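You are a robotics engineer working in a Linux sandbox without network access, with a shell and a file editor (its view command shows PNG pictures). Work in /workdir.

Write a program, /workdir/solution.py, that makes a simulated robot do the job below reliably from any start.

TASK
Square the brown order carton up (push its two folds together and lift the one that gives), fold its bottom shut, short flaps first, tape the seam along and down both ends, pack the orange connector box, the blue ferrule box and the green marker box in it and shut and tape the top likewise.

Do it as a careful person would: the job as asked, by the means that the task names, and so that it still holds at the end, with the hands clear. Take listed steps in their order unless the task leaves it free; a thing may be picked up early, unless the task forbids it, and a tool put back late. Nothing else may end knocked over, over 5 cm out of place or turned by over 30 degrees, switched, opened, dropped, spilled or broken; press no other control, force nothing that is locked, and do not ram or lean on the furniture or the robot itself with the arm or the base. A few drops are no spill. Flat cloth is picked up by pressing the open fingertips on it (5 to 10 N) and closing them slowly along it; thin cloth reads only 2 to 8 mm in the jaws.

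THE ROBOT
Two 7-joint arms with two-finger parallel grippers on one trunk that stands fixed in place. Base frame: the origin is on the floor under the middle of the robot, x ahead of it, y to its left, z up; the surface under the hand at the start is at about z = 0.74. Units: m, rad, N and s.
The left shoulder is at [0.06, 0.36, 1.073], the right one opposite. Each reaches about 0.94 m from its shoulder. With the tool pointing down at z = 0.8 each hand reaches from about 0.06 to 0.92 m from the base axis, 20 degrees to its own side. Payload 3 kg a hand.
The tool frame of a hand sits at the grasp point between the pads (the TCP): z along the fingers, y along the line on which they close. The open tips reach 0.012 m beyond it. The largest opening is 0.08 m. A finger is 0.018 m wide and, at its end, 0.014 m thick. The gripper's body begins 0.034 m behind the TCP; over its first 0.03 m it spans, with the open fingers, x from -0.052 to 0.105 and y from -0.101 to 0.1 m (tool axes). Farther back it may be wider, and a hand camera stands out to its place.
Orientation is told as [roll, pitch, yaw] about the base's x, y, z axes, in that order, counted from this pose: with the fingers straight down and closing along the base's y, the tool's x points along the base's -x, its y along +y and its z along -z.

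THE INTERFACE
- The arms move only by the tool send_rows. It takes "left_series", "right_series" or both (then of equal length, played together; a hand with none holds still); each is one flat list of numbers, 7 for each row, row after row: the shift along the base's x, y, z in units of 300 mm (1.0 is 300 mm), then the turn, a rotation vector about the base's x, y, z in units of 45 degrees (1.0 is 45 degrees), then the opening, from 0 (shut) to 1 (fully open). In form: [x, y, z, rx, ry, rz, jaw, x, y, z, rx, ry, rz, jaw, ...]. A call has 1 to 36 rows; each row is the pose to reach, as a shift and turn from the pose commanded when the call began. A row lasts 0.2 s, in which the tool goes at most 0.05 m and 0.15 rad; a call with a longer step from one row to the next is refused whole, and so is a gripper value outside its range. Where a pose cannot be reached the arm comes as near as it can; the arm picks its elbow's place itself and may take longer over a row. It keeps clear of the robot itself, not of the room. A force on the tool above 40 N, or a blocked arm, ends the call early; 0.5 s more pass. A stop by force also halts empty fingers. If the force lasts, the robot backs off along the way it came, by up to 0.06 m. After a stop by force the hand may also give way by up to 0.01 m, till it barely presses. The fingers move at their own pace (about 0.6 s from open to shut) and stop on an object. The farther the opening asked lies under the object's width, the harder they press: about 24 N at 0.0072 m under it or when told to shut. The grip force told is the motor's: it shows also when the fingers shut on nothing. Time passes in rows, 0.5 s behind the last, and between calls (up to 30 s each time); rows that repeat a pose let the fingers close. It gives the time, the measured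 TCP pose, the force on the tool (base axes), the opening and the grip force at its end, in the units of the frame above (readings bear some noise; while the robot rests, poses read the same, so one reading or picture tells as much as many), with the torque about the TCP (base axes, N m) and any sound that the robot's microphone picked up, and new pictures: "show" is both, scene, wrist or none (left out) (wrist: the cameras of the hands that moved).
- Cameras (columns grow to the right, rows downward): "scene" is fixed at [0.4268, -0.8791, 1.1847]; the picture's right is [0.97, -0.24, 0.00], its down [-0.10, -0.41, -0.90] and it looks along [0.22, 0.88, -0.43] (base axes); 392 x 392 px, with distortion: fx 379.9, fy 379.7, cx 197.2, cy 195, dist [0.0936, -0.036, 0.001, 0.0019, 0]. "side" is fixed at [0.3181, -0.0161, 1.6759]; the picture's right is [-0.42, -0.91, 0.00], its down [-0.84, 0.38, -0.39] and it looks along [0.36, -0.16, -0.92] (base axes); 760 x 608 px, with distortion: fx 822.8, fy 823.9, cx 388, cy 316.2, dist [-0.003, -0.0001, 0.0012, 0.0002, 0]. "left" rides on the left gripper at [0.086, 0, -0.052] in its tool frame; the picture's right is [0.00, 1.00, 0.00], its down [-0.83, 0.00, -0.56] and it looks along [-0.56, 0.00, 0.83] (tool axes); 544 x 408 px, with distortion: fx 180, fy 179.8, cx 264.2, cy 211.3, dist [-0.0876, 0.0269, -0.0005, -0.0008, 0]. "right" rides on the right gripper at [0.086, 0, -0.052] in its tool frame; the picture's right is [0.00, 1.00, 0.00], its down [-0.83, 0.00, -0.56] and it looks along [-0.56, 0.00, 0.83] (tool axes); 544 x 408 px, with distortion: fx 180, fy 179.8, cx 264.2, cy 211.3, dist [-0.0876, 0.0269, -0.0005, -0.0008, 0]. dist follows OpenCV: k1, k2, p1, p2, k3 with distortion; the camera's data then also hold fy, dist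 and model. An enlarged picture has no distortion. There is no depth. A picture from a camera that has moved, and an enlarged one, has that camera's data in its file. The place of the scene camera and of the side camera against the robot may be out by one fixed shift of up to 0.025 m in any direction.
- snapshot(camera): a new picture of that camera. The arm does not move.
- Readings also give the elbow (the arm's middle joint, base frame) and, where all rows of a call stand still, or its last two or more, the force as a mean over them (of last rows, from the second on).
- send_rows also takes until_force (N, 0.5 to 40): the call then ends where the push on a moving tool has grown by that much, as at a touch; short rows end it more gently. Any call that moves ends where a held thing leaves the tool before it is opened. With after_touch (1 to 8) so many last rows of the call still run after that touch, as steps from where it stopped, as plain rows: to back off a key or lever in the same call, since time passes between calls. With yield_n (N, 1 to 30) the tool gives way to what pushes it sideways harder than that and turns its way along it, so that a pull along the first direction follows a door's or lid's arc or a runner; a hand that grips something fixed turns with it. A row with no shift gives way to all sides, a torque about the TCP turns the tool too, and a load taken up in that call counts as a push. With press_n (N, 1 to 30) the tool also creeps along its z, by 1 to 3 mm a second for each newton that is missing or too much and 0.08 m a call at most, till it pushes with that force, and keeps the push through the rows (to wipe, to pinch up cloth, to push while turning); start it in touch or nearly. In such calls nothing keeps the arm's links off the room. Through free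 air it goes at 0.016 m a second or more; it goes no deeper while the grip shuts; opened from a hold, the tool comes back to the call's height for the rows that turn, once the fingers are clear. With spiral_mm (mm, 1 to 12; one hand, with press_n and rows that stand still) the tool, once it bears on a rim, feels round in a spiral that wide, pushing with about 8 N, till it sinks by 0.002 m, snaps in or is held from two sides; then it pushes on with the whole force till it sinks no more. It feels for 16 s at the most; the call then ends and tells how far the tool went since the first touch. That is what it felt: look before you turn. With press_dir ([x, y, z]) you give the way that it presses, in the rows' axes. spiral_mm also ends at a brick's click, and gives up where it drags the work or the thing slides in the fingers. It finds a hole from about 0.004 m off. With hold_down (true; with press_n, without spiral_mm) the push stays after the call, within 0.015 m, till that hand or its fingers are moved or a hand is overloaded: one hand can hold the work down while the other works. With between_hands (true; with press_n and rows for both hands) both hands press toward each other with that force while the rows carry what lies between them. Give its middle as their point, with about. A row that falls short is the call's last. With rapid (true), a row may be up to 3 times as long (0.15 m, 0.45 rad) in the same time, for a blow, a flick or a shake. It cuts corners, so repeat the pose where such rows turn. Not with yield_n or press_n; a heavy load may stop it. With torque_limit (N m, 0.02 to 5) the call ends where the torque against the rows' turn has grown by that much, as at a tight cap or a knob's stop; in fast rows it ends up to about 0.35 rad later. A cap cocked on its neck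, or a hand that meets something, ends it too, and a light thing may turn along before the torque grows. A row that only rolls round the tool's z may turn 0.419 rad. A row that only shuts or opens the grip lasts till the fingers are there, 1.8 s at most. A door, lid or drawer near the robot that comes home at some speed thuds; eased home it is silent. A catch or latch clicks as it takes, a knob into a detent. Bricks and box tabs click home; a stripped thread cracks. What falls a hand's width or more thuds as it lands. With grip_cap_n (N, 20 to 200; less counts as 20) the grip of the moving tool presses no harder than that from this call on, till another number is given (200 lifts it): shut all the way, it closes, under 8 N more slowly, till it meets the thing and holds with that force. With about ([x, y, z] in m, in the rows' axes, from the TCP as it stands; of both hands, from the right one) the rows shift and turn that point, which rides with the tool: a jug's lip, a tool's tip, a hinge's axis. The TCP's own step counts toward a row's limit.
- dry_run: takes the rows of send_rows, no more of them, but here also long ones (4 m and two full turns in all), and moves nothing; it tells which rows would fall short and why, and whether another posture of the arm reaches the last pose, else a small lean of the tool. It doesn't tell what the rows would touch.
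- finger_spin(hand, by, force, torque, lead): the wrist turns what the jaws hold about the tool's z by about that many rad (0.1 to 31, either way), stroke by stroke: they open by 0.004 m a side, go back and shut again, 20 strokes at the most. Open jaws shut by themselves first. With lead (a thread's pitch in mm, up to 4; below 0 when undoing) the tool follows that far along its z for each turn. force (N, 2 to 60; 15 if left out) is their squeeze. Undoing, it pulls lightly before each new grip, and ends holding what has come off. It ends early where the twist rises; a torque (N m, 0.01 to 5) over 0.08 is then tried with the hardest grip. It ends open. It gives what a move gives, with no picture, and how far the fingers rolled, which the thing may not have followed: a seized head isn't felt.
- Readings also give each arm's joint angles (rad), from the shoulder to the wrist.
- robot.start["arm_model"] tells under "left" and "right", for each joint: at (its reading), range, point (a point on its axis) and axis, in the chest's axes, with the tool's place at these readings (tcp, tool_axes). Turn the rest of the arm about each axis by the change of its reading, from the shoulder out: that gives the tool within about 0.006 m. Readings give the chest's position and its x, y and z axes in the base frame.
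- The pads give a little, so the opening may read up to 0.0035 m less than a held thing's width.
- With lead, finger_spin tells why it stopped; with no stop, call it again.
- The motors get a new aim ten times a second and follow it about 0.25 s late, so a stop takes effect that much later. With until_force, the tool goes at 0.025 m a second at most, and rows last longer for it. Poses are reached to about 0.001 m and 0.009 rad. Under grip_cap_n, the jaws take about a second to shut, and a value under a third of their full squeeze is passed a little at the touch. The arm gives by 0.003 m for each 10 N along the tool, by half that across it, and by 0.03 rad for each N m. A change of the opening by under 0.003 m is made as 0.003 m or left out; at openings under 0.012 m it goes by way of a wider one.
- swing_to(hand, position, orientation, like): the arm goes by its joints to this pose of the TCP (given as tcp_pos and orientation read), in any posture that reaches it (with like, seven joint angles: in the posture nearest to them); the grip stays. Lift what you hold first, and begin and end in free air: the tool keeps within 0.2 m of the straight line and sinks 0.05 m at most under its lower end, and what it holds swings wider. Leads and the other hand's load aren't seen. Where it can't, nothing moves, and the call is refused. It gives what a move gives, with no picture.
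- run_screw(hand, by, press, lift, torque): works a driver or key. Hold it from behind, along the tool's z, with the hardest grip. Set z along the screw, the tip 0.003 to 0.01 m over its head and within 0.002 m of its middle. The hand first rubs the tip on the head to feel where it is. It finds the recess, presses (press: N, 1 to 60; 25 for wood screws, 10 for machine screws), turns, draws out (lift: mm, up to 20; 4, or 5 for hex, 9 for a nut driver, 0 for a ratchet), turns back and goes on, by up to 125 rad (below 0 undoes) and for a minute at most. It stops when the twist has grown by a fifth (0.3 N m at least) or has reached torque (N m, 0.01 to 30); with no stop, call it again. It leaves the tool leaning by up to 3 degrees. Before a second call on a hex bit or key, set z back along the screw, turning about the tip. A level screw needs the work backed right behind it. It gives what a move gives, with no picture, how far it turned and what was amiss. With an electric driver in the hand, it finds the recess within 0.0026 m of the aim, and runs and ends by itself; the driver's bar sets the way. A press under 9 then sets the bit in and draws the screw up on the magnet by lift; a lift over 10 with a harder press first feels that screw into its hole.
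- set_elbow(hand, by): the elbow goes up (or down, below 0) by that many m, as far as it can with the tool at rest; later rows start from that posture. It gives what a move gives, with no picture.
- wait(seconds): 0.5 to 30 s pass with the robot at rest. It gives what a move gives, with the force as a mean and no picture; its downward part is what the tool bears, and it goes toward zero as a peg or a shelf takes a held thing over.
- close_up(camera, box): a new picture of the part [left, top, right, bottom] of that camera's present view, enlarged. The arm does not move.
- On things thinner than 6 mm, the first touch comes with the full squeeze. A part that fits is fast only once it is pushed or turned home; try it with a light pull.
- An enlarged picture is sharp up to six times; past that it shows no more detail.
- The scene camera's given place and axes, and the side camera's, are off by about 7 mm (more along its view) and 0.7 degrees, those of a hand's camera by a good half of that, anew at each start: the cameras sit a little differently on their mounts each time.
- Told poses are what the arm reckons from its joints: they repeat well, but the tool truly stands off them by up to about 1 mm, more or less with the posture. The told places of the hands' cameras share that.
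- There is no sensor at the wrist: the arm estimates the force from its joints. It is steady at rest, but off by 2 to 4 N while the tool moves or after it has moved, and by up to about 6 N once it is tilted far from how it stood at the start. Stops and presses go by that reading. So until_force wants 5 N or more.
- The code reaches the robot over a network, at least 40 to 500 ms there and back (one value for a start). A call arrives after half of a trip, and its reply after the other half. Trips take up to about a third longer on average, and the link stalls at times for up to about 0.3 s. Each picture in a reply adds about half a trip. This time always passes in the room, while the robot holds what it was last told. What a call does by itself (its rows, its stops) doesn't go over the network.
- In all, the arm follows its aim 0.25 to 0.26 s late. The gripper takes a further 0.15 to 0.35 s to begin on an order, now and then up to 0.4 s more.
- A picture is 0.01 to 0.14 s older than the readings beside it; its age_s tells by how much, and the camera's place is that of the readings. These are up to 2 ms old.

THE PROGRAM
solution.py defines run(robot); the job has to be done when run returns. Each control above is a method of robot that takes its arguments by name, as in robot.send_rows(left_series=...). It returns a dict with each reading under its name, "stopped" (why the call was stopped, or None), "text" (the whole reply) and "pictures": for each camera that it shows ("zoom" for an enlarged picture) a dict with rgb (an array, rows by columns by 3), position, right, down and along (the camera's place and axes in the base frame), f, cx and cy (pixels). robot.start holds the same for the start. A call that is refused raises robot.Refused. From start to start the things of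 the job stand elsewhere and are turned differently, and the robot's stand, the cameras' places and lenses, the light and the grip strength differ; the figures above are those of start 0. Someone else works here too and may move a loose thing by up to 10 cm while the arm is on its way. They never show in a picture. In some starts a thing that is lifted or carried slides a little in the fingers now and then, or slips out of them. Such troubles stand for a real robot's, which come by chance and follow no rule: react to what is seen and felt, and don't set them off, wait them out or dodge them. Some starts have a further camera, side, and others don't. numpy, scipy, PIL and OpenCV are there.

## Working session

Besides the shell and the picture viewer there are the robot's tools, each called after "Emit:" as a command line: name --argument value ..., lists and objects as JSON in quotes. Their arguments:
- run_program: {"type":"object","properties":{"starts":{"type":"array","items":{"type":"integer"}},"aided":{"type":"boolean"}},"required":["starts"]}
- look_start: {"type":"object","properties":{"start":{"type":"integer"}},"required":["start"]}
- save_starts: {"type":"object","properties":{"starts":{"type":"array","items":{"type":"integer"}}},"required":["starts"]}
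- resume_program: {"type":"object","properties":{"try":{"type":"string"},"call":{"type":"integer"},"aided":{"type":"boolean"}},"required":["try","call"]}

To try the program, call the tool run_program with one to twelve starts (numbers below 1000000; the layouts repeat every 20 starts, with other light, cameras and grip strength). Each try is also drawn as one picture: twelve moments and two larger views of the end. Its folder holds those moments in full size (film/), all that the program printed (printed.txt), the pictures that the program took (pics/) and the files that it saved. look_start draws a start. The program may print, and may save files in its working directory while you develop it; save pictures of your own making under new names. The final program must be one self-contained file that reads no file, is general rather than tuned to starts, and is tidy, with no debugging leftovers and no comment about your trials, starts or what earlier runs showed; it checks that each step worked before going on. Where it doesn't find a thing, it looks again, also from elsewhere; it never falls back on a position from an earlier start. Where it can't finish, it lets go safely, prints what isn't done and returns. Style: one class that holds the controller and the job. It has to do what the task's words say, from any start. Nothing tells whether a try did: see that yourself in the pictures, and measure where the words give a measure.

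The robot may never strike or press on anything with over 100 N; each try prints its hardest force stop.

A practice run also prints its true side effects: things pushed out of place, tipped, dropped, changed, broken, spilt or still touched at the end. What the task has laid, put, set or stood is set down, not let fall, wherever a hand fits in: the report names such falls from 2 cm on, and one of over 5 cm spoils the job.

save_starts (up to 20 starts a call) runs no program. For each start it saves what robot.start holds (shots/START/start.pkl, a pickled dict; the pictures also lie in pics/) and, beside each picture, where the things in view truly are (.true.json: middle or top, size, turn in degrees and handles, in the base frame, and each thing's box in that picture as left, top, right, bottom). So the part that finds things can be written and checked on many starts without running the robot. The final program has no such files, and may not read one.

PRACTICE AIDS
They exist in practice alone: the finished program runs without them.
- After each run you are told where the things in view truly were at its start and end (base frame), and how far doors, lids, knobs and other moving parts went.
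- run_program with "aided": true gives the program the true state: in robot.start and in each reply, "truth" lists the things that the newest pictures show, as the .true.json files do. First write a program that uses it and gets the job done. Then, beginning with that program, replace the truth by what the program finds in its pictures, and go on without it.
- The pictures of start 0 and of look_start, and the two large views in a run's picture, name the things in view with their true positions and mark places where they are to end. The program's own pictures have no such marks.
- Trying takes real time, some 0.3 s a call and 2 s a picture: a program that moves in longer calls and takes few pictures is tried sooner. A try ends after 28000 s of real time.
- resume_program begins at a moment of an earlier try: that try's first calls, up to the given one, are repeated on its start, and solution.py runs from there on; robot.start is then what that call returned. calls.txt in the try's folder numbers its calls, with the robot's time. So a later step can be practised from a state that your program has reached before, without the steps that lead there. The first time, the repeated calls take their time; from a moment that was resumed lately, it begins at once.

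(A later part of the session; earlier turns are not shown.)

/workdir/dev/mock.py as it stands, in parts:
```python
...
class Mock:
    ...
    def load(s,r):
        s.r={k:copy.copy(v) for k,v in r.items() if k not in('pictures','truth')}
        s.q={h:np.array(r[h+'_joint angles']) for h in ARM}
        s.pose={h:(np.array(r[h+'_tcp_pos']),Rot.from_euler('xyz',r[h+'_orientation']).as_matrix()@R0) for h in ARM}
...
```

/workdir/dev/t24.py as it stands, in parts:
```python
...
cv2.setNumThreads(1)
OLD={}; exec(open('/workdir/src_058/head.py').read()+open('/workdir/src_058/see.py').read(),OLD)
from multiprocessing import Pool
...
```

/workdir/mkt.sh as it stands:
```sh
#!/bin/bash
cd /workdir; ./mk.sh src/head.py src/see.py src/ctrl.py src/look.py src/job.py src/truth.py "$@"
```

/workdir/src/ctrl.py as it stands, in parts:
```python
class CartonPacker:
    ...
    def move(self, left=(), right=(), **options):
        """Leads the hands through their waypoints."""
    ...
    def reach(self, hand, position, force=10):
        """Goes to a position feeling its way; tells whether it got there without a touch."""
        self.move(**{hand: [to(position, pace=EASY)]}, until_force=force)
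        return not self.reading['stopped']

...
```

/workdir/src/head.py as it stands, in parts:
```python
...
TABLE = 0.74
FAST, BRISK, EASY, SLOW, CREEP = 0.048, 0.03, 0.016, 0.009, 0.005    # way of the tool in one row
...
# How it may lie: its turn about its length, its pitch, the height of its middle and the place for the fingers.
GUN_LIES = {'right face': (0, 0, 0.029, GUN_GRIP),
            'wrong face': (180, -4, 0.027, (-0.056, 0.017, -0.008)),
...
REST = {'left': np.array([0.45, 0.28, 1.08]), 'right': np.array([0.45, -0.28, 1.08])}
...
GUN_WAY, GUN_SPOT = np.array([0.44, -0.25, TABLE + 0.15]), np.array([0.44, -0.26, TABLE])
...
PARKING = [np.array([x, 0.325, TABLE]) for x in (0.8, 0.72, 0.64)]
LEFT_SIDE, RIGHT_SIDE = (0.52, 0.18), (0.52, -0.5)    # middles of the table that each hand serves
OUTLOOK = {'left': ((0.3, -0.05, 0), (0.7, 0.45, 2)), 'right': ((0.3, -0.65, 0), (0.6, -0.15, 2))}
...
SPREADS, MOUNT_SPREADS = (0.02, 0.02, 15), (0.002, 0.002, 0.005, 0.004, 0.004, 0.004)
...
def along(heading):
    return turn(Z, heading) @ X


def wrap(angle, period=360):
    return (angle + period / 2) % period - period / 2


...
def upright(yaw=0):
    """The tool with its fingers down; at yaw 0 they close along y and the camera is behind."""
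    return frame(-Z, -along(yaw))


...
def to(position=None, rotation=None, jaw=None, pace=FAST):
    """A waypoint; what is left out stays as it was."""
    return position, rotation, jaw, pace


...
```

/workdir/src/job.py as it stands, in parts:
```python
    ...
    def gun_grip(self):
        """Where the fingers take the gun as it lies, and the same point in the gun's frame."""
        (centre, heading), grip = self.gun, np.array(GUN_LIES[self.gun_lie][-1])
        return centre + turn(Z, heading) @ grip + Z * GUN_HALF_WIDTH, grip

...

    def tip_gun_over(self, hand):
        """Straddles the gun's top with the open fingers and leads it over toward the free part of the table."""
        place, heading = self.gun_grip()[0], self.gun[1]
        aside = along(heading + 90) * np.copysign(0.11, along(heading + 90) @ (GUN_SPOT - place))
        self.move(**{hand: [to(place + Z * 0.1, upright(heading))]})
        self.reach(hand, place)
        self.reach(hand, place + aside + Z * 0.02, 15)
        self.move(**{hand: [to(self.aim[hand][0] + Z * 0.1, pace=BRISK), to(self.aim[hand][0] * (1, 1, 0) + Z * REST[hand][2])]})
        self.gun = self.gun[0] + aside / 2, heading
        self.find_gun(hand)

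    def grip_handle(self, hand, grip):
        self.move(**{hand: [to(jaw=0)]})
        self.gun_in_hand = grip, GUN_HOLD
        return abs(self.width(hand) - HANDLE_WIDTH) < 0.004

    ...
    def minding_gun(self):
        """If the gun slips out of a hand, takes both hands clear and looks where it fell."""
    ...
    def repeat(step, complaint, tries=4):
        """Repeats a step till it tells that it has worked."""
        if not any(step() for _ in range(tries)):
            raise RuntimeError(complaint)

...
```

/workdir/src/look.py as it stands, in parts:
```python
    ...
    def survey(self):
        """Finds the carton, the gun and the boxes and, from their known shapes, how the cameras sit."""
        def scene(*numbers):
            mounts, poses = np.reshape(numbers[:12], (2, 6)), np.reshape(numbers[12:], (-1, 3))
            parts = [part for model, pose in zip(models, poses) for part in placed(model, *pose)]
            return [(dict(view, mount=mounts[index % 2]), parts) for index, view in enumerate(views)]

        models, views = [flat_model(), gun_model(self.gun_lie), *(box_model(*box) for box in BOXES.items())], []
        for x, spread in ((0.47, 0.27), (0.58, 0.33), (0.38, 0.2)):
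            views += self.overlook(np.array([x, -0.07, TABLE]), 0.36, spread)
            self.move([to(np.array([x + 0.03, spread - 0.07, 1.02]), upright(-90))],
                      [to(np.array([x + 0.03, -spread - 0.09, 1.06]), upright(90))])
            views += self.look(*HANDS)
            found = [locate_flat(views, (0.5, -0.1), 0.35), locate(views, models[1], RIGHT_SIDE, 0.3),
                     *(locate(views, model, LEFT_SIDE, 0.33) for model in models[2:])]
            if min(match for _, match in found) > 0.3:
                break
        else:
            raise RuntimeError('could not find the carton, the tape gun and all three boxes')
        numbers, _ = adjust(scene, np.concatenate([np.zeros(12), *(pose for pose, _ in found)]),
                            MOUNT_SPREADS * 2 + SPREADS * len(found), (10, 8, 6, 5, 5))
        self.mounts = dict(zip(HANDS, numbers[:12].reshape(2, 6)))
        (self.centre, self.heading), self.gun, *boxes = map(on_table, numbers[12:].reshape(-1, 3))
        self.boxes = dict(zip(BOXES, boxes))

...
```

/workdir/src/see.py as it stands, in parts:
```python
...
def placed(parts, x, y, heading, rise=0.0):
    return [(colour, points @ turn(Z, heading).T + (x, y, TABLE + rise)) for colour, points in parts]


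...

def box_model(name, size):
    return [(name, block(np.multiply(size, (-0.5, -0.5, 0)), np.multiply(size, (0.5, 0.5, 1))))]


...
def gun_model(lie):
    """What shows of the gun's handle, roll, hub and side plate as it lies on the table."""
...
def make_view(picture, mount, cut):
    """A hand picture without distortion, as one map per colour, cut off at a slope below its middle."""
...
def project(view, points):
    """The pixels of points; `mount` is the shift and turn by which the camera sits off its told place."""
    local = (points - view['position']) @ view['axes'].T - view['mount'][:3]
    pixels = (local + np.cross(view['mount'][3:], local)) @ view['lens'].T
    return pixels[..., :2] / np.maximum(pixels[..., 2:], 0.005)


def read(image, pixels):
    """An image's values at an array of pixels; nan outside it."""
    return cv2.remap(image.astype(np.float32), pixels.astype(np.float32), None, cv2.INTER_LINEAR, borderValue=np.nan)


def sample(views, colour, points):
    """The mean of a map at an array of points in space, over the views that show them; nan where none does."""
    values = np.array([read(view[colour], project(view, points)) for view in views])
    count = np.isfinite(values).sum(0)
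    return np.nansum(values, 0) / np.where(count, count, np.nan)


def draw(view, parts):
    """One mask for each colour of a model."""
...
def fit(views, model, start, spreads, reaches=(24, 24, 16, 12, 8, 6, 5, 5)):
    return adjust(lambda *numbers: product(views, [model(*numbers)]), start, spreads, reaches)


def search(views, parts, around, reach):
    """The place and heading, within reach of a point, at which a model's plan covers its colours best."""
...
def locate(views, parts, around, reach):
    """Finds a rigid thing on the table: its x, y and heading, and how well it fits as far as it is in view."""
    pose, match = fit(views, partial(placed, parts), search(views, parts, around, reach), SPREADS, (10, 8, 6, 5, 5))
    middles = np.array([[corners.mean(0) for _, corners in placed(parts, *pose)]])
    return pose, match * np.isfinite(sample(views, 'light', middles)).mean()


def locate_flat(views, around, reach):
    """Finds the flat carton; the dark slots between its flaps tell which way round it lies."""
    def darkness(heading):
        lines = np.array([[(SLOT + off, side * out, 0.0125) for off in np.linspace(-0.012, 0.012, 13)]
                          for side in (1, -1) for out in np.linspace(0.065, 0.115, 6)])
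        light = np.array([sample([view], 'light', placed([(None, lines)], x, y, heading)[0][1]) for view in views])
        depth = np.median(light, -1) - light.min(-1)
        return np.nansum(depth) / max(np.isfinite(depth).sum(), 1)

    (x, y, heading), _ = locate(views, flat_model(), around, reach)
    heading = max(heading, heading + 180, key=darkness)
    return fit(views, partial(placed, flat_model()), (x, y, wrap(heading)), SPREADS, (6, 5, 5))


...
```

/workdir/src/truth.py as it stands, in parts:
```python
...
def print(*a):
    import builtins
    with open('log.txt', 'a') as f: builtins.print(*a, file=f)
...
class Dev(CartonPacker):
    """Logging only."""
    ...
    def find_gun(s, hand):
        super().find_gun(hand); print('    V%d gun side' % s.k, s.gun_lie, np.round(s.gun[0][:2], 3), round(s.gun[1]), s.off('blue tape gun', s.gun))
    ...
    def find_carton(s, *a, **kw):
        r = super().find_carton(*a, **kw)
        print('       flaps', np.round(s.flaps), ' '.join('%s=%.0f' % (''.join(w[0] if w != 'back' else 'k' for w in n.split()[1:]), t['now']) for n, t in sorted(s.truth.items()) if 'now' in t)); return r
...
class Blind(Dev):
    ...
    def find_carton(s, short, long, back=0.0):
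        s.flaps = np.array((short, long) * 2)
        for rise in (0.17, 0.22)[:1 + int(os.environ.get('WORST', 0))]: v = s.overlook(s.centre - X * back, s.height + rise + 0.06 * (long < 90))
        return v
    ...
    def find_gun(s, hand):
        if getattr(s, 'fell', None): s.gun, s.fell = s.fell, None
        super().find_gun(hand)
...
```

View /workdir/v.png

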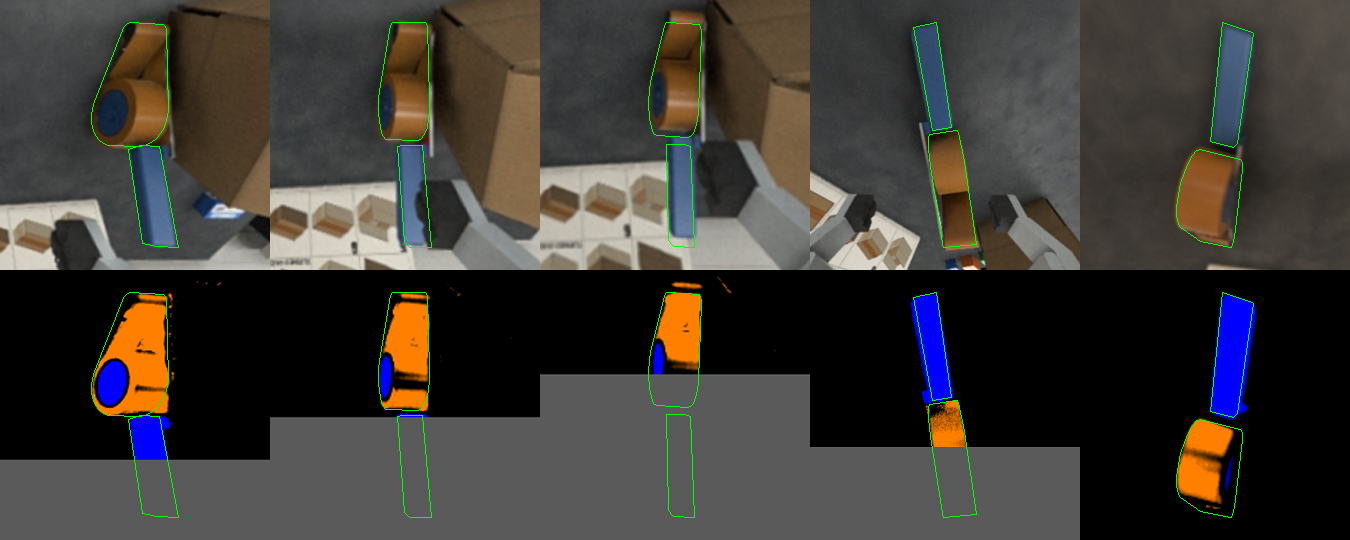

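```bash
cd /workdir && cat > dev/t25.py <<'E'
import sys,glob,pickle,warnings; warnings.simplefilter('ignore')
import numpy as np
exec(open('/workdir/src/head.py').read()+open('/workdir/src/see.py').read())
cv2.setNumThreads(1)
from multiprocessing import Pool
def slanted(views,parts,around):
    """second pass: model sheared along the line of sight"""
    ray=np.array([*around[:2],TABLE+.06])-views[0]['position']; ray/=ray[2]
    return ray
def search2(views, parts, around, reach, slant):
    cell, heights = 0.004, {colour: TABLE + points[:, 2].mean() for colour, points in parts}
    half = int((max(np.linalg.norm(points[:, :2], axis=1).max() for _, points in parts)+.04) / cell) + 1
    offsets = np.arange(-int(reach / cell) - half, int(reach / cell) + half + 1) * cell
    grid = np.dstack(np.broadcast_arrays(around[0] + offsets, around[1] + offsets[:, None], 0))
    plans = {colour: np.nan_to_num(2 * sample(views, colour, grid + Z * height) - 1, nan=-0.3).astype(np.float32) for colour, height in heights.items()}
    above = dict(light=np.zeros((2 * half + 1,) * 2), position=-Z * 100, axes=np.eye(3), mount=np.zeros(6), lens=np.array([[100 / cell, 0, half], [0, 100 / cell, half], [0, 0, 1]]))
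    found = []
    for heading in range(-180, 180, 4):
        P=[(c,p-np.outer(p[:,2]-heights[c],slant)) for c,p in placed(parts, 0, 0, heading)]
        score = sum(cv2.matchTemplate(plans[colour], mask.astype(np.float32), cv2.TM_CCORR) for colour, mask in draw(above, P).items())
        row, column = np.unravel_index(score.argmax(), score.shape)
        found.append((score.max(), *grid[row + half, column + half, :2], heading))
    return max(found)[1:]
def one(a):
    f,lie=a
    kind,pics,st,truth,rd=pickle.load(open(f,'rb'))
    v=[make_view(p,st['mounts']['right'],.22) for p in pics]; M=gun_model(lie); s=search(v,M,st['gun'][0],.3); o=f.split('/')[-3][:12]+' '+f.split('/')[-1][:3]
    s2=search2(v,M,s,.06,slanted(v,M,s))
    for st_,re in ((s,(10,8,6,5,5)),(s,(24,24,16,12,8,6,5,5)),(s2,(10,8,6,5,5))):
        p,m=fit(v,partial(placed,M),st_,SPREADS,re); o+=' | %.3f %.3f %4.0f m%.2f'%(p[0],p[1],wrap(p[2]),m)
    return o
A=[(f,l) for g,l in (('054_start111/views/02[4-8]*','edge, handle up'),('053_start111/views/01[5-9]*','edge, nose up'),('053_start111/views/02[0-1]*','edge, nose up'),('058_start123/views/02[5-9]*','edge, roll up')) for f in sorted(glob.glob('/workdir/runs/'+g))]
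print(*Pool(4).map(one,A),sep='\n')
E
python dev/t25.py
```

```text
054_start111 024 | 0.558 0.046 -149 m0.16 | 0.557 0.042 -152 m0.14 | 0.573 -0.013  178 m0.63
054_start111 025 | 0.577 -0.001 -175 m0.64 | 0.577 -0.013  179 m0.79 | 0.577 -0.012  180 m0.81
054_start111 026 | 0.577 -0.003 -176 m0.61 | 0.577 -0.013  179 m0.79 | 0.577 -0.012  180 m0.81
054_start111 027 | 0.577 0.014 -168 m0.50 | 0.577 -0.011  180 m0.79 | 0.575 0.011 -170 m0.56
054_start111 028 | 0.561 -0.000 -172 m0.57 | 0.579 -0.010 -180 m0.84 | 0.580 0.005 -172 m0.77
053_start111 015 | 0.516 -0.307   71 m0.76 | 0.516 -0.307   71 m0.76 | 0.517 -0.307   71 m0.74
053_start111 016 | 0.518 -0.305   70 m0.61 | 0.518 -0.305   70 m0.61 | 0.519 -0.304   72 m0.50
053_start111 017 | 0.517 -0.307   71 m0.73 | 0.516 -0.306   71 m0.78 | 0.518 -0.307   70 m0.72
053_start111 018 | 0.515 -0.307   72 m0.79 | 0.514 -0.307   72 m0.78 | 0.515 -0.307   72 m0.78
053_start111 019 | 0.518 -0.306   70 m0.66 | 0.518 -0.307   70 m0.66 | 0.517 -0.306   71 m0.74
053_start111 020 | 0.516 -0.307   71 m0.85 | 0.516 -0.307   71 m0.86 | 0.519 -0.307   70 m0.89
053_start111 021 | 0.518 -0.305   70 m0.61 | 0.518 -0.305   70 m0.60 | 0.519 -0.304   73 m0.57
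058_start123 025 | 0.443 -0.289  -18 m0.72 | 0.443 -0.290  -18 m0.61 | 0.443 -0.290  -17 m0.60
058_start123 026 | 0.442 -0.290  -17 m0.62 | 0.442 -0.289  -17 m0.63 | 0.442 -0.290  -17 m0.62
058_start123 027 | 0.439 -0.296  -22 m0.44 | 0.441 -0.287  -17 m0.65 | 0.441 -0.287  -17 m0.65
058_start123 028 | 0.443 -0.287  -16 m0.59 | 0.442 -0.290  -18 m0.64 | 0.442 -0.291  -18 m0.64
058_start123 029 | 0.441 -0.289  -18 m0.81 | 0.441 -0.288  -18 m0.73 | 0.441 -0.288  -18 m0.72
```

```bash
cd /workdir && sed -i 's/search(views, parts, around, reach), SPREADS, (10, 8, 6, 5, 5))/search(views, parts, around, reach), SPREADS)/' src/see.py && cat > dev/t26.py <<'E'
import sys,glob,pickle,warnings,os; warnings.simplefilter('ignore')
os.environ['OMP_NUM_THREADS']=os.environ['OPENBLAS_NUM_THREADS']='1'
import numpy as np
N={}; exec(open('/workdir/src/head.py').read()+open('/workdir/src/see.py').read(),N); N['cv2'].setNumThreads(1)
O={}; exec(open('/workdir/src_058/head.py').read()+open('/workdir/src_058/see.py').read(),O)
from multiprocessing import Pool
BOXES=N['BOXES']; wrap=N['wrap']
def views(f):
    kind,pics,st,truth,rd=pickle.load(open(f,'rb')); return [N['make_view'](p,st['mounts'][h],.22) for p,h in zip(pics,st['hands'])],st,pics
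def one(f):
    v,st,pics=views(f); n=f.split('/')[-3][:12]+' '+f.split('/')[-1][:8]; out=[]
    def both(tag,fn,per=360): out.append((n,tag,fn(N),fn(O),per))
    if '002_survey' in f:
        v=views(glob.glob(f.replace('002_survey','001_*'))[0])[0]+v
        both('sflat',lambda M:M['locate_flat'](v,(.5,-.1),.35))
        both('sgun',lambda M:M['locate'](v,M['gun_model']('right face' if M is N else 1),M['RIGHT_SIDE'],.3))
        for b in BOXES.items(): both('sbox',lambda M:M['locate'](v,M['box_model'](*b),M['LEFT_SIDE'],.33),180)
    elif 'flat' in f: both('flat',lambda M:M['locate_flat'](v,st['centre'],.13))
    elif 'seek' in f and st['hands'][0]=='left' and pics[0]['position'][1]>-.08:
        p=np.array(pics[0]['position'])+np.array(pics[0]['along'])*.15; name=min(BOXES,key=lambda k:np.linalg.norm(st['boxes'][k][0][:2]-p[:2])); l,w,h=BOXES[name]
        both('box',lambda M:M['locate'](v,M['box_model'](name,(l,w,h)),st['boxes'][name][0],.13),180)
        both('side',lambda M:M['locate'](v,M['box_model'](name,(l,h,w)),st['boxes'][name][0],.13),180)
    return out
fs=sorted(f for g in sys.argv[1:] for f in glob.glob('/workdir/runs/%s/views/*.pkl'%g) if any(k in f for k in('002_survey','flat','seek')))
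R=[x for r in Pool(8).map(one,fs,4) for x in r]; S={}
for i,(n,tag,a,b,per) in enumerate(R):
    d=np.hypot(*(a[0]-b[0])[:2]); e=abs(wrap(a[0][2]-b[0][2],per)); S.setdefault(tag,[]).append((d*1000,e,a[1],b[1]))
    if tag=='side':
        if a[1]>R[i-1][2][1]-.05 and a[1]>.4: print(n,'side?',round(a[1],2),round(R[i-1][2][1],2),'old',round(b[1],2),round(R[i-1][3][1],2))
    elif (d>.002 or e>1.5 or a[1]<b[1]-.1) and max(a[1],b[1])>.3: print(n,tag,np.round(a[0],3),round(a[1],2),np.round(b[0],3),round(b[1],2))
for k,x in S.items(): print(k,len(x),np.percentile(x,[0,50,100],axis=0).T.round(2).tolist())
E
time python dev/t26.py '050*' '058*'; python dev/t24.py '05[0-8]*' | cut -c1-130
```

```text
050_start102 002_surv sbox [6.67000e-01 1.50000e-01 1.59976e+02] 0.66 [6.6600e-01 1.4800e-01 1.5794e+02] 0.6
050_start103 002_surv sbox [ 0.363  0.286 41.764] 0.54 [ 0.364  0.285 44.574] 0.55
050_start104 002_surv sbox [ 0.748  0.1   95.606] 0.83 [7.4600e-01 9.9000e-02 1.0137e+02] 0.75
050_start104 002_surv sbox [4.63000e-01 2.00000e-02 1.53196e+02] 0.5 [4.65000e-01 2.70000e-02 1.53984e+02] 0.45
050_start105 002_surv sbox [ 0.382  0.049 10.083] 0.58 [ 0.382  0.051 11.716] 0.59
050_start105 002_surv sbox [ 0.457  0.235 81.053] 0.32 [ 0.454  0.233 89.273] 0.31
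050_start107 002_surv sbox [ 0.514  0.27  13.877] 0.63 [ 0.514  0.269 12.242] 0.68
050_start111 002_surv sbox [3.34000e-01 6.30000e-02 1.04395e+02] 0.54 [3.32000e-01 6.30000e-02 1.01089e+02] 0.52
058_start113 002_surv sbox [ 0.347  0.311 30.183] 0.64 [ 0.342  0.306 31.849] 0.65
058_start113 002_surv sbox [ 0.298  0.179 30.307] 0.58 [ 0.304  0.183 32.848] 0.6
058_start114 002_surv sbox [6.0900e-01 2.2000e-02 7.0066e+01] 0.35 [6.070e-01 2.600e-02 6.559e+01] 0.31
058_start115 033_seek box [ 0.741  0.258 91.001] 1.0 [ 0.74   0.258 89.414] 0.91
058_start116 002_surv sbox [ 0.306  0.078 66.943] 0.73 [ 0.313  0.078 74.602] 0.41
058_start121 002_surv sbox [ 4.0000e-01 -2.0000e-02  5.3145e+01] 0.57 [ 3.9900e-01 -1.9000e-02  5.5314e+01] 0.6
sflat 24 [[0.01, 0.27, 1.34], [0.0, 0.07, 0.52], [0.6, 0.82, 0.98], [0.6, 0.82, 0.99]]
sgun 24 [[0.02, 0.1, 1.35], [0.0, 0.02, 0.3], [0.69, 0.87, 0.97], [0.68, 0.87, 0.98]]
sbox 72 [[0.0, 0.19, 7.45], [0.0, 0.2, 8.22], [0.32, 0.74, 0.99], [0.31, 0.75, 0.99]]
box 163 [[0.01, 0.03, 1.57], [0.0, 0.04, 1.59], [0.73, 1.0, 1.0], [0.55, 1.0, 1.0]]
side 163 [[0.0, 12.62, 30.94], [0.01, 5.83, 27.05], [0.23, 0.43, 0.8], [0.17, 0.42, 0.7]]
flat 48 [[0.0, 0.19, 1.73], [0.0, 0.03, 0.51], [0.74, 0.9, 0.99], [0.7, 0.89, 0.99]]
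350
053_start105 020 [0.14 0.09 0.24 0.22 0.  ] [0.18 0.1 ] [ 3.6700e-01 -1.1200e-01  1.3463e+02] [ 3.45000e-01 -1.14000e-01  1.34991e
053_start111 015 [0.48 0.12 0.51 0.76 0.2 ] [0.53 0.12] [ 0.516 -0.307 71.316] [ 0.521 -0.305 59.755] 90 1.13
053_start111 016 [0.06 0.06 0.24 0.31 0.26] [0.06 0.13] [ 0.518 -0.305 70.414] [  0.303  -0.14  -88.221] 90 0.99
053_start111 017 [0.49 0.28 0.54 0.78 0.2 ] [0.43 0.15] [ 0.516 -0.306 71.238] [ 0.522 -0.303 59.767] 90 1.13
053_start111 018 [0.45 0.26 0.41 0.78 0.13] [0.42 0.25] [ 0.514 -0.307 71.909] [ 0.516 -0.309 60.122] 90 1.13
053_start111 019 [0.3  0.26 0.43 0.66 0.26] [0.2  0.26] [ 0.518 -0.307 70.136] [   0.553   -0.343 -155.209] 90 1.13
053_start111 020 [0.55 0.   0.31 0.43 0.  ] [0.54 0.05] [ 0.52  -0.303 59.658] [ 0.517 -0.304 61.229] 90 1.13
053_start111 021 [0.06 0.05 0.24 0.3  0.25] [0.1  0.14] [ 0.518 -0.305 70.476] [ 3.42000e-01 -9.90000e-02 -1.28936e+02] 90 0.99
053_start111 022 [0.48 0.28 0.53 0.77 0.19] [0.48 0.15] [ 0.516 -0.307 71.412] [ 0.522 -0.304 59.802] 90 1.13
053_start111 023 [0.44 0.25 0.41 0.79 0.13] [0.41 0.24] [ 0.515 -0.307 71.999] [ 0.516 -0.31  60.02 ] 90 1.13
053_start111 024 [0.32 0.25 0.45 0.7  0.26] [0.24 0.27] [ 0.518 -0.307 70.208] [   0.553   -0.343 -155.049] 90 1.13
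054_start111 024 [0.34 0.   0.21 0.38 0.07] [0.27 0.  ] [   0.572    0.    -138.984] [ 5.720e-01  2.000e-03 -1.514e+02] 90 1.13
054_start111 025 [0.17 0.26 0.38 0.28 0.4 ] [0.17 0.26] [ 5.77000e-01 -1.30000e-02 -1.80687e+02] [  0.235   0.135 -96.342] 90 1.13
054_start111 026 [0.17 0.26 0.38 0.33 0.4 ] [0.17 0.26] [ 5.77000e-01 -1.30000e-02 -1.80876e+02] [  0.235   0.136 -96.35 ] 90 1.13
054_start111 027 [0.18 0.28 0.33 0.17 0.4 ] [0.37 0.28] [ 5.77000e-01 -1.10000e-02 -1.80271e+02] [6.2000e-01 4.0000e-03 1.6549e+01
054_start111 028 [0.12 0.21 0.38 0.23 0.42] [0.12 0.13] [ 5.7900e-01 -1.0000e-02 -1.7955e+02] [ 0.222  0.098 89.319] 90 1.13
058_start123 025 [0.08 0.35 0.61 0.56 0.41] [0.14 0.21] [  0.443  -0.29  -17.571] [ 0.651 -0.279 69.475] None 1.13
058_start123 026 [0.26 0.07 0.63 0.73 0.35] [0.25 0.07] [  0.442  -0.289 -18.023] [  0.447  -0.279 -20.126] None 1.13
058_start123 027 [0.27 0.18 0.65 0.54 0.28] [0.28 0.17] [  0.441  -0.287 -17.019] [  0.447  -0.281 -24.372] None 1.13
058_start123 028 [0.45 0.05 0.64 0.61 0.27] [0.44 0.04] [  0.442  -0.29  -18.036] [  0.448  -0.288 -22.395] None 1.13
058_start123 029 [0.   0.24 0.73 0.71 0.38] [0.3  0.23] [  0.441  -0.288 -17.899] [  0.445  -0.277 -17.451] None 1.13
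[[-0.01  0.23]
 [-0.01  0.25]
 [ 0.    0.34]
 [ 0.01  0.65]
 [ 0.14  0.77]]
real	0m26.877s
user	0m50.701s
sys	0m1.149s
```

```bash
cd /workdir && cat > dev/t27.py <<'E'
import sys,glob,pickle,warnings; warnings.simplefilter('ignore')
import numpy as np
exec(open('/workdir/src/head.py').read()+open('/workdir/src/see.py').read())
rows=[]
for run in sys.argv[1:]:
    pics=[p for f in sorted(glob.glob('/workdir/runs/%s/views/00[12]*'%run)) for p in pickle.load(open(f,'rb'))[1]]
    V=[make_view(p,np.zeros(6),.22) for p in pics]; res={n:locate(V,box_model(n,s),LEFT_SIDE,.33) for n,s in BOXES.items()}; n=min(res,key=lambda k:res[k][1]); print(run,{k[:5]:round(r[1],2) for k,r in res.items()})
    a=[];b=[]
    for p,v in zip(pics,V):
        im=cv2.undistort(p['rgb'],v['lens'],np.array(p['dist'],float))[...,::-1]; px=project(v,placed(box_model(n,BOXES[n]),*res[n][0])[0][1]); c=px.mean(0); k=2.2
        for L,i in ((a,im),(b,cv2.cvtColor((v[n]*255).astype(np.uint8),cv2.COLOR_GRAY2BGR))):
            i=cv2.warpAffine(i,np.array([[k,0,80-k*c[0]],[0,k,80-k*c[1]]]),(160,160),flags=cv2.INTER_CUBIC,borderValue=(90,90,90)); cv2.polylines(i,[cv2.convexHull(((px-c)*k+80).astype(np.int32))],True,(0,255,0),1); L.append(i)
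    rows.append(np.hstack(a+b))
cv2.imwrite('/workdir/v.png',np.vstack(rows))
E
python dev/t27.py 050_start105 058_start114 050_start104
```

```text
050_start105 {'green': np.float64(0.76), 'blue ': np.float64(0.58), 'orang': np.float64(0.32)}
058_start114 {'green': np.float64(0.72), 'blue ': np.float64(0.61), 'orang': np.float64(0.35)}
050_start104 {'green': np.float64(0.83), 'blue ': np.float64(0.83), 'orang': np.float64(0.5)}
```

View /workdir/v.png

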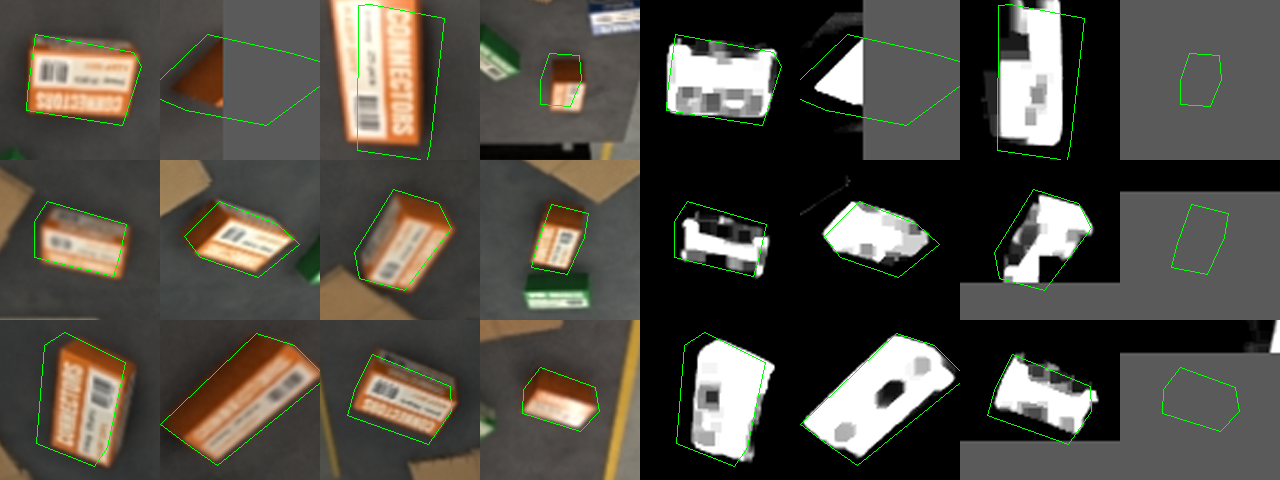

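```bash
cd /workdir && sed -i 's/if min(match for _, match in found) > 0.3:/if min(match for _, match in found) > 0.2:/' src/look.py && cat dev/z7.py dev/z8.py | head -60; grep -n "" runs/054_start111/calls.txt | sed -n 105,114p | cut -c1-150; grep -n "stopped in" runs/054_start111/log.txt runs/053_start111/log.txt | cut -c1-160; ls runs/054_start111/views | sed -n 20,26p;  ls runs/053_start111/views | sed -n 12,17p
```

```text
class _Step(Dev):
    def tell(s):
        for c in ('scene', 'left'): s.note(s.robot.snapshot(camera=c))
        print('   ', ' '.join('%s=%s/%.0f' % (''.join(w[0] if w != 'back' else 'k' for w in n.split()[1:]), t['centre'], t['now']) for n, t in sorted(s.truth.items()) if 'now' in t and ('left' in n or 'right' in n) and 'bottom' not in n), s.reading['right_joint angles'], s.reading['left_joint angles'])
    def spread_top(self):
        def inside(half, inward, angle, radius, gap=0.0125, pace=SLOW):
            hinge = self.centre + Z * (self.height - 0.006) - inward * half
            return to(on_flap(hinge, inward, angle, radius, -gap), leaning(inward, 22), 1, pace)
        way = [(0, 0.13, 0.028, FAST), (0, 0.073, 0.028, BRISK), (0, 0.073), (-25, 0.072), (-45, 0.063), (-70, 0.058),
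               (-92, 0.058), (-60, 0.06, 0.0125, 0.02), (-30, 0.08, 0.0125, BRISK), (0, 0.15, 0.0125, FAST)]
        _, ahead, left = self.axes()
        self.move_both(partial(inside, HALF_SHORT), -left, *way); self.tell()
        try:
            for w in way[:7]: self.move_both(partial(inside, HALF_LONG), -ahead, w); self.tell()
        except RuntimeError: self.tell()
        raise SystemExit
def run(robot):
    try: _Step(robot).run()
    except SystemExit: pass

class _Same(_Step):
    def spread_top(self):
        try: Dev.spread_top(self)
        except RuntimeError: print(self.reading['text'][:1800]); self.tell()
        raise SystemExit
def run(robot):
    try: _Same(robot).run()
    except SystemExit: pass
105:105 209.8 s send_rows
106:106 212.6 s send_rows
107:107 214.3 s send_rows
108:108 214.4 s snapshot
109:109 220.3 s send_rows
110:110 225.6 s send_rows
111:111 226.6 s send_rows
112:112 228.6 s swing_to
113:113 228.6 s snapshot
114:114 231.5 s send_rows
runs/054_start111/log.txt:63:#77 t161 bring_gun<tape_near_half |r p[ 0.509 -0.43   0.856] e[  85.3 -383.9 -293.7] w0.0 g19 M[-0.1  0.  -0.2] stopped in row 7 (r
runs/054_start111/log.txt:93:#109 t220 bring_gun<tape_near_half |r p[ 0.428 -0.065  1.118] e[  0.6 -24.9 -31.5] w0.0 g19 M[-0.4 -0.2 -0. ] heard: thud stopped i
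runs/053_start111/log.txt:60:#72 t152 lay_gun_down<flip |l p[ 0.452 -0.224  0.971] e[ 37.5 132.7  80.1] w0.0 g17 M[ 0.1 -0.1  0. ] stopped in row 8 (left hand):
runs/053_start111/log.txt:77:#96 t187 take_gun<gun_is_home |r p[ 0.512 -0.349  0.82 ] e[ 0.5  0.7 53.1] stopped in row 1 (right hand): the force on the tool cha
runs/053_start111/log.txt:92:#119 t217 take_gun<gun_is_home |r p[ 0.511 -0.349  0.82 ] e[-0.2  0.2 53.2] stopped in row 1 (right hand): the force on the tool ch
runs/053_start111/log.txt:107:#142 t247 take_gun<gun_is_home |r p[ 0.511 -0.349  0.82 ] e[ 0.6 -0.2 53.1] stopped in row 1 (right hand): the force on the tool c
runs/053_start111/log.txt:122:#165 t274 take_gun<gun_is_home |r p[ 0.51 -0.35  0.82] e[-0.7 -0.7 53.5] stopped in row 1 (right hand): the force on the tool pass
runs/053_start111/log.txt:137:#188 t301 take_gun<gun_is_home |r p[ 0.512 -0.349  0.82 ] e[ 0.3 -0.1 53.3] stopped in row 1 (right hand): the force on the tool c
runs/053_start111/log.txt:152:#211 t328 take_gun<gun_is_home |r p[ 0.511 -0.348  0.82 ] e[-0.2  0.4 53.5] stopped in row 1 (right hand): the force on the tool c
runs/053_start111/log.txt:167:#234 t357 take_gun<gun_is_home |r p[ 0.512 -0.348  0.822] e[ 0.7 -0.2 55.3] stopped in row 1 (right hand): the force on the tool c
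runs/053_start111/log.txt:182:#257 t386 take_gun<gun_is_home |r p[ 0.512 -0.348  0.822] e[ 0.2  0.5 54.7] stopped in row 1 (right hand): the force on the tool c
runs/053_start111/log.txt:197:#280 t414 take_gun<gun_is_home |r p[ 0.512 -0.348  0.821] e[ 0.  -1.1 53.8] stopped in row 1 (right hand): the force on the tool c
runs/053_start111/log.txt:212:#303 t443 take_gun<gun_is_home |r p[ 0.511 -0.346  0.82 ] e[-1.2  0.6 53.4] stopped in row 1 (right hand): the force on the tool c
020_seek.pkl
021_find_carton.pkl
022_seek.pkl
023_handle_in_fingers.pkl
024_seek.pkl
025_seek.pkl
026_seek.pkl
012_find_carton.pkl
013_find_carton.pkl
014_seek.pkl
015_seek.pkl
016_seek.pkl
017_seek.pkl
```

```bash
cd /workdir && cat > dev/jump.py <<'E'

def run(robot):
    """Starts at a resumed moment where the gun has just slipped."""
    import glob
    s = Dev(robot); s.truth = {}
    st = pickle.load(open(sorted(glob.glob('/workdir/runs/%s/views/*seek*' % FROM[0]))[FROM[1]], 'rb'))[2]
    for k in ('centre', 'heading', 'height', 'flaps', 'gun', 'boxes', 'sizes', 'mounts'): setattr(s, k, st[k])
    s.gun_home = np.array([*FROM[2][:2], TABLE]), FROM[2][2]
    try:
        with s.minding_gun(): raise InterruptedError(FROM[3] + ' hand')
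        s.repeat(s.gun_is_home, 'could not put the tape gun back', 10)
        s.move(right=[to(REST['right'], upright())]); s.find_carton(90, 90, back=.08)
        for step in FROM[4:]: getattr(s, step)()
    except s.failures as e: print('Stopped', e)
E
grep -h "survey cpu" runs/058_start123/log.txt runs/054_start111/log.txt runs/050_start111/log.txt | cut -c1-120; ls runs/058_start123/views/*seek* | wc -l
echo "FROM=('058_start123',-5,(0,0,0),'right')" > dev/from.py
```

```text
    V2 survey cpu0.7 flat [ 0.405 -0.099] -73 gun [ 0.453 -0.419] 5 [0.598 0.235] 120 [0.356 0.165] 42 [0.37  0.284] 42 
    V2 survey cpu0.6 flat err [ 0.5 -0.3] 0.0 gun err [-1.1 -0.3] 0.2 z0.769 tilt0 age0 err [ 1.1 -0.1] -0.2 z0.756 tilt
    V2 survey cpu0.7 flat [ 0.412 -0.247] -93 gun [ 0.611 -0.598] 36 [0.338 0.065] 98 [0.585 0.018] 167 [0.447 0.034] 53
13
```

```bash
cd /workdir && echo "FROM=('058_start123',-5,(.453,-.419,5),'right')" > dev/from.py && ./mkt.sh dev/from.py dev/jump.py && tail -5 solution.py
```

```text
_run=run
def run(robot):
    try: _run(_Rec(robot))
    except Exception:
        import traceback; print('Traceback',traceback.format_exc()[-700:])
```

Emit:
resume_program --try "058_start123" --call 107 --aided true

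```text
start 123: the program ran to its end; ended at 432 s after 94 calls; force stops 0; side effects: none; picture: runs/061_start123/film.png
truly, at the start (base frame, m): brown order carton middle [0.379, -0.024, 0.742], turned -72.0 degrees; orange connector box middle [0.366, 0.286, 0.76], turned -137.0 degrees; brown order carton inside top [0.336, -0.038, 0.823], turned -72.0 degrees; blue ferrule box middle [0.354, 0.166, 0.758], turned -137.0 degrees; green marker box middle [0.596, 0.235, 0.756], turned 120.0 degrees; brown order carton back top flap middle [0.514, -0.149, 0.751], turned to 0.0 degrees (shut 90.0, open 0.0); brown order carton front top flap middle [0.466, 0.003, 0.742], turned to 0.0 degrees (shut 90.0, open 0.0); carton leaflet middle [0.786, -0.177, 0.873], turned -101.0 degrees; brown order carton back wall middle [0.427, -0.177, 0.751], turned to 178.0 degrees (shut 90.0, open 0.0); brown order carton left top flap middle [0.453, 0.031, 0.748], turned to 0.0 degrees (shut 90.0, open 0.0); brown order carton left wall middle [0.37, 0.005, 0.748], turned to 2.0 degrees (shut 90.0, open 0.0); brown order carton back bottom flap middle [0.34, -0.204, 0.751], turned to 0.0 degrees (shut 90.0, open 0.0); brown order carton front bottom flap middle [0.292, -0.052, 0.742], turned to 0.0 degrees (shut 90.0, open 0.0); brown order carton left bottom flap middle [0.286, -0.022, 0.748], turned to 0.0 degrees (shut 90.0, open 0.0); blue tape gun middle [0.45, -0.421, 0.769], turned 5.0 degrees
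truly, at the end (base frame, m): brown order carton middle [0.476, 0.198, 0.871], turned -165.0 degrees; orange connector box middle [0.722, 0.324, 0.76], turned -90.0 degrees; brown order carton inside top [0.497, 0.119, 0.916], turned -165.0 degrees; blue ferrule box middle [0.64, 0.323, 0.758], turned -90.0 degrees; green marker box middle [0.8, 0.325, 0.756], turned 90.0 degrees; brown order carton front bottom flap middle [0.486, 0.159, 0.922], turned to 90.2 degrees (shut 90.0, open 0.0); brown order carton left bottom flap middle [0.562, 0.138, 0.918], turned to 89.9 degrees (shut 90.0, open 0.0); brown order carton right bottom flap middle [0.425, 0.099, 0.918], turned to 90.0 degrees (shut 90.0, open 0.0); brown order carton back bottom flap middle [0.501, 0.078, 0.922], turned to 90.2 degrees (shut 90.0, open 0.0); brown order carton right wall middle [0.385, 0.09, 0.871], turned to 87.6 degrees (shut 90.0, open 0.0); brown order carton left wall middle [0.602, 0.146, 0.871], turned to 87.6 degrees (shut 90.0, open 0.0); blue tape gun middle [0.503, -0.313, 0.786], turned -22.0 degrees; brown order carton front top flap middle [0.476, 0.197, 0.78], turned to 0.9 degrees (shut 90.0, open 0.0); brown order carton back wall middle [0.511, 0.038, 0.871], turned to 92.4 degrees (shut 90.0, open 0.0); brown order carton right top flap middle [0.385, 0.09, 0.784], turned to 0.0 degrees (shut 90.0, open 0.0); brown order carton left top flap middle [0.602, 0.146, 0.784], turned to 0.0 degrees (shut 90.0, open 0.0)
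truly, parts that move: brown order carton back top flap turns from 90 (shut) to 0 (open) degrees: 0 at the start, -1.2 to 1.6 on the way, 0.9 at the end; brown order carton front top flap turns from 90 (shut) to 0 (open) degrees: 0 at the start, 0 to 1.3 on the way, 0.9 at the end; brown order carton back wall turns from 90 (shut) to 0 (open) degrees: 178 at the start, 90.6 to 178 on the way, 92.4 at the end; brown order carton left top flap turns from 90 (shut) to 0 (open) degrees: 0 at the start, 0 to 0 on the way, 0 at the end; brown order carton left wall turns from 90 (shut) to 0 (open) degrees: 2 at the start, 2 to 89.4 on the way, 87.6 at the end; brown order carton back bottom flap turns from 90 (shut) to 0 (open) degrees: 0 at the start, 0 to 90.3 on the way, 90.2 at the end; brown order carton front bottom flap turns from 90 (shut) to 0 (open) degrees: 0 at the start, -0.2 to 90.3 on the way, 90.2 at the end; brown order carton left bottom flap turns from 90 (shut) to 0 (open) degrees: 0 at the start, 0 to 167.5 on the way, 89.9 at the end
```

```bash
cd /workdir && cut -c1-210 runs/061_start123/log.txt | head -34; tail -3 runs/061_start123/log.txt | cut -c1-200
```

```text
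#1 t237 minding_gun<__exit__ |l p[0.458 0.276 1.082] |r p[ 0.449 -0.28   1.076] 
#2 t238 minding_gun<__exit__ |l p[0.45 0.28 1.08] |r p[ 0.45 -0.28  1.08] 
    V1 gun side edge, roll up [ 0.443 -0.29 ] -18 err [ 3.5 -0.8] -0.7 z0.786 tilt90 age0
#5 t243 over_gun<gun_is_home |r p[ 0.475 -0.3    1.   ] 
    V2 gun side edge, nose up [ 0.441 -0.289] -18 err [ 1.5 -0.4] -1.5 z0.786 tilt90 age0
#7 t245 over_gun<take_gun |r p[ 0.476 -0.301  0.993] 
    V3 gun side edge, nose up [ 0.44 -0.29] -19 err [ 1.5 -0.6] -1.6 z0.786 tilt90 age0
#9 t248 tip_gun_over<take_gun |r p[ 0.476 -0.302  0.924] 
#10 t252 tip_gun_over<take_gun |r p[ 0.475 -0.302  0.823] 
#11 t257 tip_gun_over<take_gun |r p[ 0.51  -0.197  0.843] 
#12 t260 tip_gun_over<take_gun |r p[ 0.51  -0.197  1.08 ] 
    V4 gun side edge, roll up [ 0.455 -0.214] 9 err [2.7 0.2] -1.0 z0.786 tilt90 age0
#14 t262 over_gun<gun_is_home |r p[ 0.489 -0.209  1.   ] 
    V5 gun side edge, nose up [ 0.454 -0.214] 9 err [ 2.3 -0.2] -1.2 z0.786 tilt90 age0
#16 t264 over_gun<take_gun |r p[ 0.491 -0.209  0.993] 
    V6 gun side edge, nose up [ 0.455 -0.214] 9 err [ 2.6 -0.4] -1.3 z0.786 tilt90 age0
#18 t267 tip_gun_over<take_gun |r p[ 0.491 -0.209  0.923] 
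#19 t271 tip_gun_over<take_gun |r p[ 0.491 -0.209  0.822] 
#20 t276 tip_gun_over<take_gun |r p[ 0.508 -0.318  0.843] 
#21 t278 tip_gun_over<take_gun |r p[ 0.507 -0.318  1.081] 
    V7 gun side edge, roll up [ 0.456 -0.293] -18 err [ 3.  -0.1] 0.7 z0.786 tilt90 age0
#23 t281 over_gun<gun_is_home |r p[ 0.489 -0.305  1.   ] 
    V8 gun side edge, nose up [ 0.454 -0.294] -20 err [ 1.3 -0.9] -0.9 z0.786 tilt90 age0
#25 t284 over_gun<take_gun |r p[ 0.488 -0.307  0.993] 
    V9 gun side edge, nose up [ 0.454 -0.294] -20 err [ 1.1 -0.8] -0.9 z0.786 tilt90 age0
#27 t286 tip_gun_over<take_gun |r p[ 0.489 -0.306  0.924] 
#28 t290 tip_gun_over<take_gun |r p[ 0.489 -0.306  0.823] 
#29 t296 tip_gun_over<take_gun |r p[ 0.526 -0.204  0.843] 
#30 t298 tip_gun_over<take_gun |r p[ 0.525 -0.204  1.08 ] e[-1.3 -0.6 -0.4] 
    V10 gun side edge, roll up [ 0.471 -0.218] 8 err [ 2.9 -0.4] -1.2 z0.786 tilt90 age0
#32 t301 over_gun<gun_is_home |r p[ 0.505 -0.214  1.   ] 
    V11 gun side edge, nose up [ 0.47  -0.219] 8 err [ 2.1 -1.3] -1.1 z0.786 tilt90 age0
#34 t303 over_gun<take_gun |r p[ 0.506 -0.216  0.992] e[-0.7 -1.5 -0.9] 
    V12 gun side edge, nose up [ 0.47  -0.219] 8 err [ 2.3 -0.9] -1.0 z0.786 tilt90 age0
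#93 t432 tip_gun_over<take_gun |r p[ 0.559 -0.343  1.08 ] 
    V31 gun side edge, roll up [ 0.506 -0.312] -22 err [2.6 1.3] -0.1 z0.786 tilt90 age0
Stopped could not put the tape gun back
```

```bash
cd /workdir && python - <<'E'
p='src/job.py'; s=open(p).read()
old=s[s.index('    def tip_gun_over(self'):s.index('    def grip_handle(self')]
new='''    def tip_gun_over(self, hand):
        """Straddles the gun's top with the open fingers and leads it over toward the free part of the table."""
        place, heading = self.gun_grip()[0], self.gun[1]
        aside = along(heading + 90) * np.copysign(1, along(heading + 90) @ (GUN_SPOT - place))
        self.move(**{hand: [to(place + Z * 0.1, upright(heading))]})
        for way, rise in ((0, 0), (0.012, 0), (0.035, 0.018), (0.11, 0.018)):
            self.reach(hand, place + aside * way + Z * rise)
        self.move(**{hand: [to(self.aim[hand][0] * (1, 1, 0) + Z * REST[hand][2], pace=BRISK)]})
        self.gun = self.gun[0] + aside * 0.06, heading
        self.find_gun(hand)

'''
s=s.replace(old,new)
open(p,'w').write(s)
E
sed -i "s/'could not put the tape gun back', 10)/'could not put the tape gun back', 5)/" dev/jump.py; ./mkt.sh dev/from.py dev/jump.py
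```

```text
(no output)
```

Emit:
resume_program --try "058_start123" --call 107 --aided true

```text
start 123: the program ran to its end; ended at 269 s after 21 calls; force stops 0; side effects: none; picture: runs/062_start123/film.png
truly, at the start (base frame, m): brown order carton middle [0.379, -0.024, 0.742], turned -72.0 degrees; orange connector box middle [0.366, 0.286, 0.76], turned -137.0 degrees; brown order carton inside top [0.336, -0.038, 0.823], turned -72.0 degrees; blue ferrule box middle [0.354, 0.166, 0.758], turned -137.0 degrees; green marker box middle [0.596, 0.235, 0.756], turned 120.0 degrees; brown order carton back top flap middle [0.514, -0.149, 0.751], turned to 0.0 degrees (shut 90.0, open 0.0); brown order carton front top flap middle [0.466, 0.003, 0.742], turned to 0.0 degrees (shut 90.0, open 0.0); carton leaflet middle [0.786, -0.177, 0.873], turned -101.0 degrees; brown order carton back wall middle [0.427, -0.177, 0.751], turned to 178.0 degrees (shut 90.0, open 0.0); brown order carton left top flap middle [0.453, 0.031, 0.748], turned to 0.0 degrees (shut 90.0, open 0.0); brown order carton left wall middle [0.37, 0.005, 0.748], turned to 2.0 degrees (shut 90.0, open 0.0); brown order carton back bottom flap middle [0.34, -0.204, 0.751], turned to 0.0 degrees (shut 90.0, open 0.0); brown order carton front bottom flap middle [0.292, -0.052, 0.742], turned to 0.0 degrees (shut 90.0, open 0.0); brown order carton left bottom flap middle [0.286, -0.022, 0.748], turned to 0.0 degrees (shut 90.0, open 0.0); blue tape gun middle [0.45, -0.421, 0.769], turned 5.0 degrees
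truly, at the end (base frame, m): brown order carton middle [0.476, 0.198, 0.871], turned -165.0 degrees; orange connector box middle [0.722, 0.324, 0.76], turned -90.0 degrees; brown order carton inside top [0.497, 0.119, 0.916], turned -165.0 degrees; blue ferrule box middle [0.64, 0.323, 0.758], turned -90.0 degrees; green marker box middle [0.8, 0.325, 0.756], turned 90.0 degrees; brown order carton right bottom flap middle [0.425, 0.099, 0.918], turned to 90.0 degrees (shut 90.0, open 0.0); brown order carton front bottom flap middle [0.486, 0.159, 0.922], turned to 90.2 degrees (shut 90.0, open 0.0); brown order carton back bottom flap middle [0.501, 0.078, 0.922], turned to 90.2 degrees (shut 90.0, open 0.0); brown order carton right wall middle [0.385, 0.09, 0.871], turned to 87.6 degrees (shut 90.0, open 0.0); brown order carton back wall middle [0.511, 0.038, 0.871], turned to 92.4 degrees (shut 90.0, open 0.0); brown order carton left bottom flap middle [0.562, 0.138, 0.918], turned to 89.9 degrees (shut 90.0, open 0.0); brown order carton right top flap middle [0.385, 0.09, 0.784], turned to 0.0 degrees (shut 90.0, open 0.0); brown order carton front top flap middle [0.476, 0.197, 0.78], turned to 0.9 degrees (shut 90.0, open 0.0); brown order carton left wall middle [0.602, 0.146, 0.871], turned to 87.6 degrees (shut 90.0, open 0.0); brown order carton back top flap middle [0.511, 0.039, 0.78], turned to 0.9 degrees (shut 90.0, open 0.0); brown order carton left top flap middle [0.602, 0.146, 0.784], turned to 0.0 degrees (shut 90.0, open 0.0)
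truly, parts that move: brown order carton back top flap turns from 90 (shut) to 0 (open) degrees: 0 at the start, 0 to 0.9 on the way, 0.9 at the end; brown order carton front top flap turns from 90 (shut) to 0 (open) degrees: 0 at the start, 0 to 0.9 on the way, 0.9 at the end; brown order carton back wall turns from 90 (shut) to 0 (open) degrees: 178 at the start, 92.4 to 178 on the way, 92.4 at the end; brown order carton left top flap turns from 90 (shut) to 0 (open) degrees: 0 at the start, 0 to 0 on the way, 0 at the end; brown order carton left wall turns from 90 (shut) to 0 (open) degrees: 2 at the start, 2 to 87.6 on the way, 87.6 at the end; brown order carton back bottom flap turns from 90 (shut) to 0 (open) degrees: 0 at the start, 0 to 90.2 on the way, 90.2 at the end; brown order carton front bottom flap turns from 90 (shut) to 0 (open) degrees: 0 at the start, 0 to 90.2 on the way, 90.2 at the end; brown order carton left bottom flap turns from 90 (shut) to 0 (open) degrees: 0 at the start, 0 to 89.9 on the way, 89.9 at the end
```

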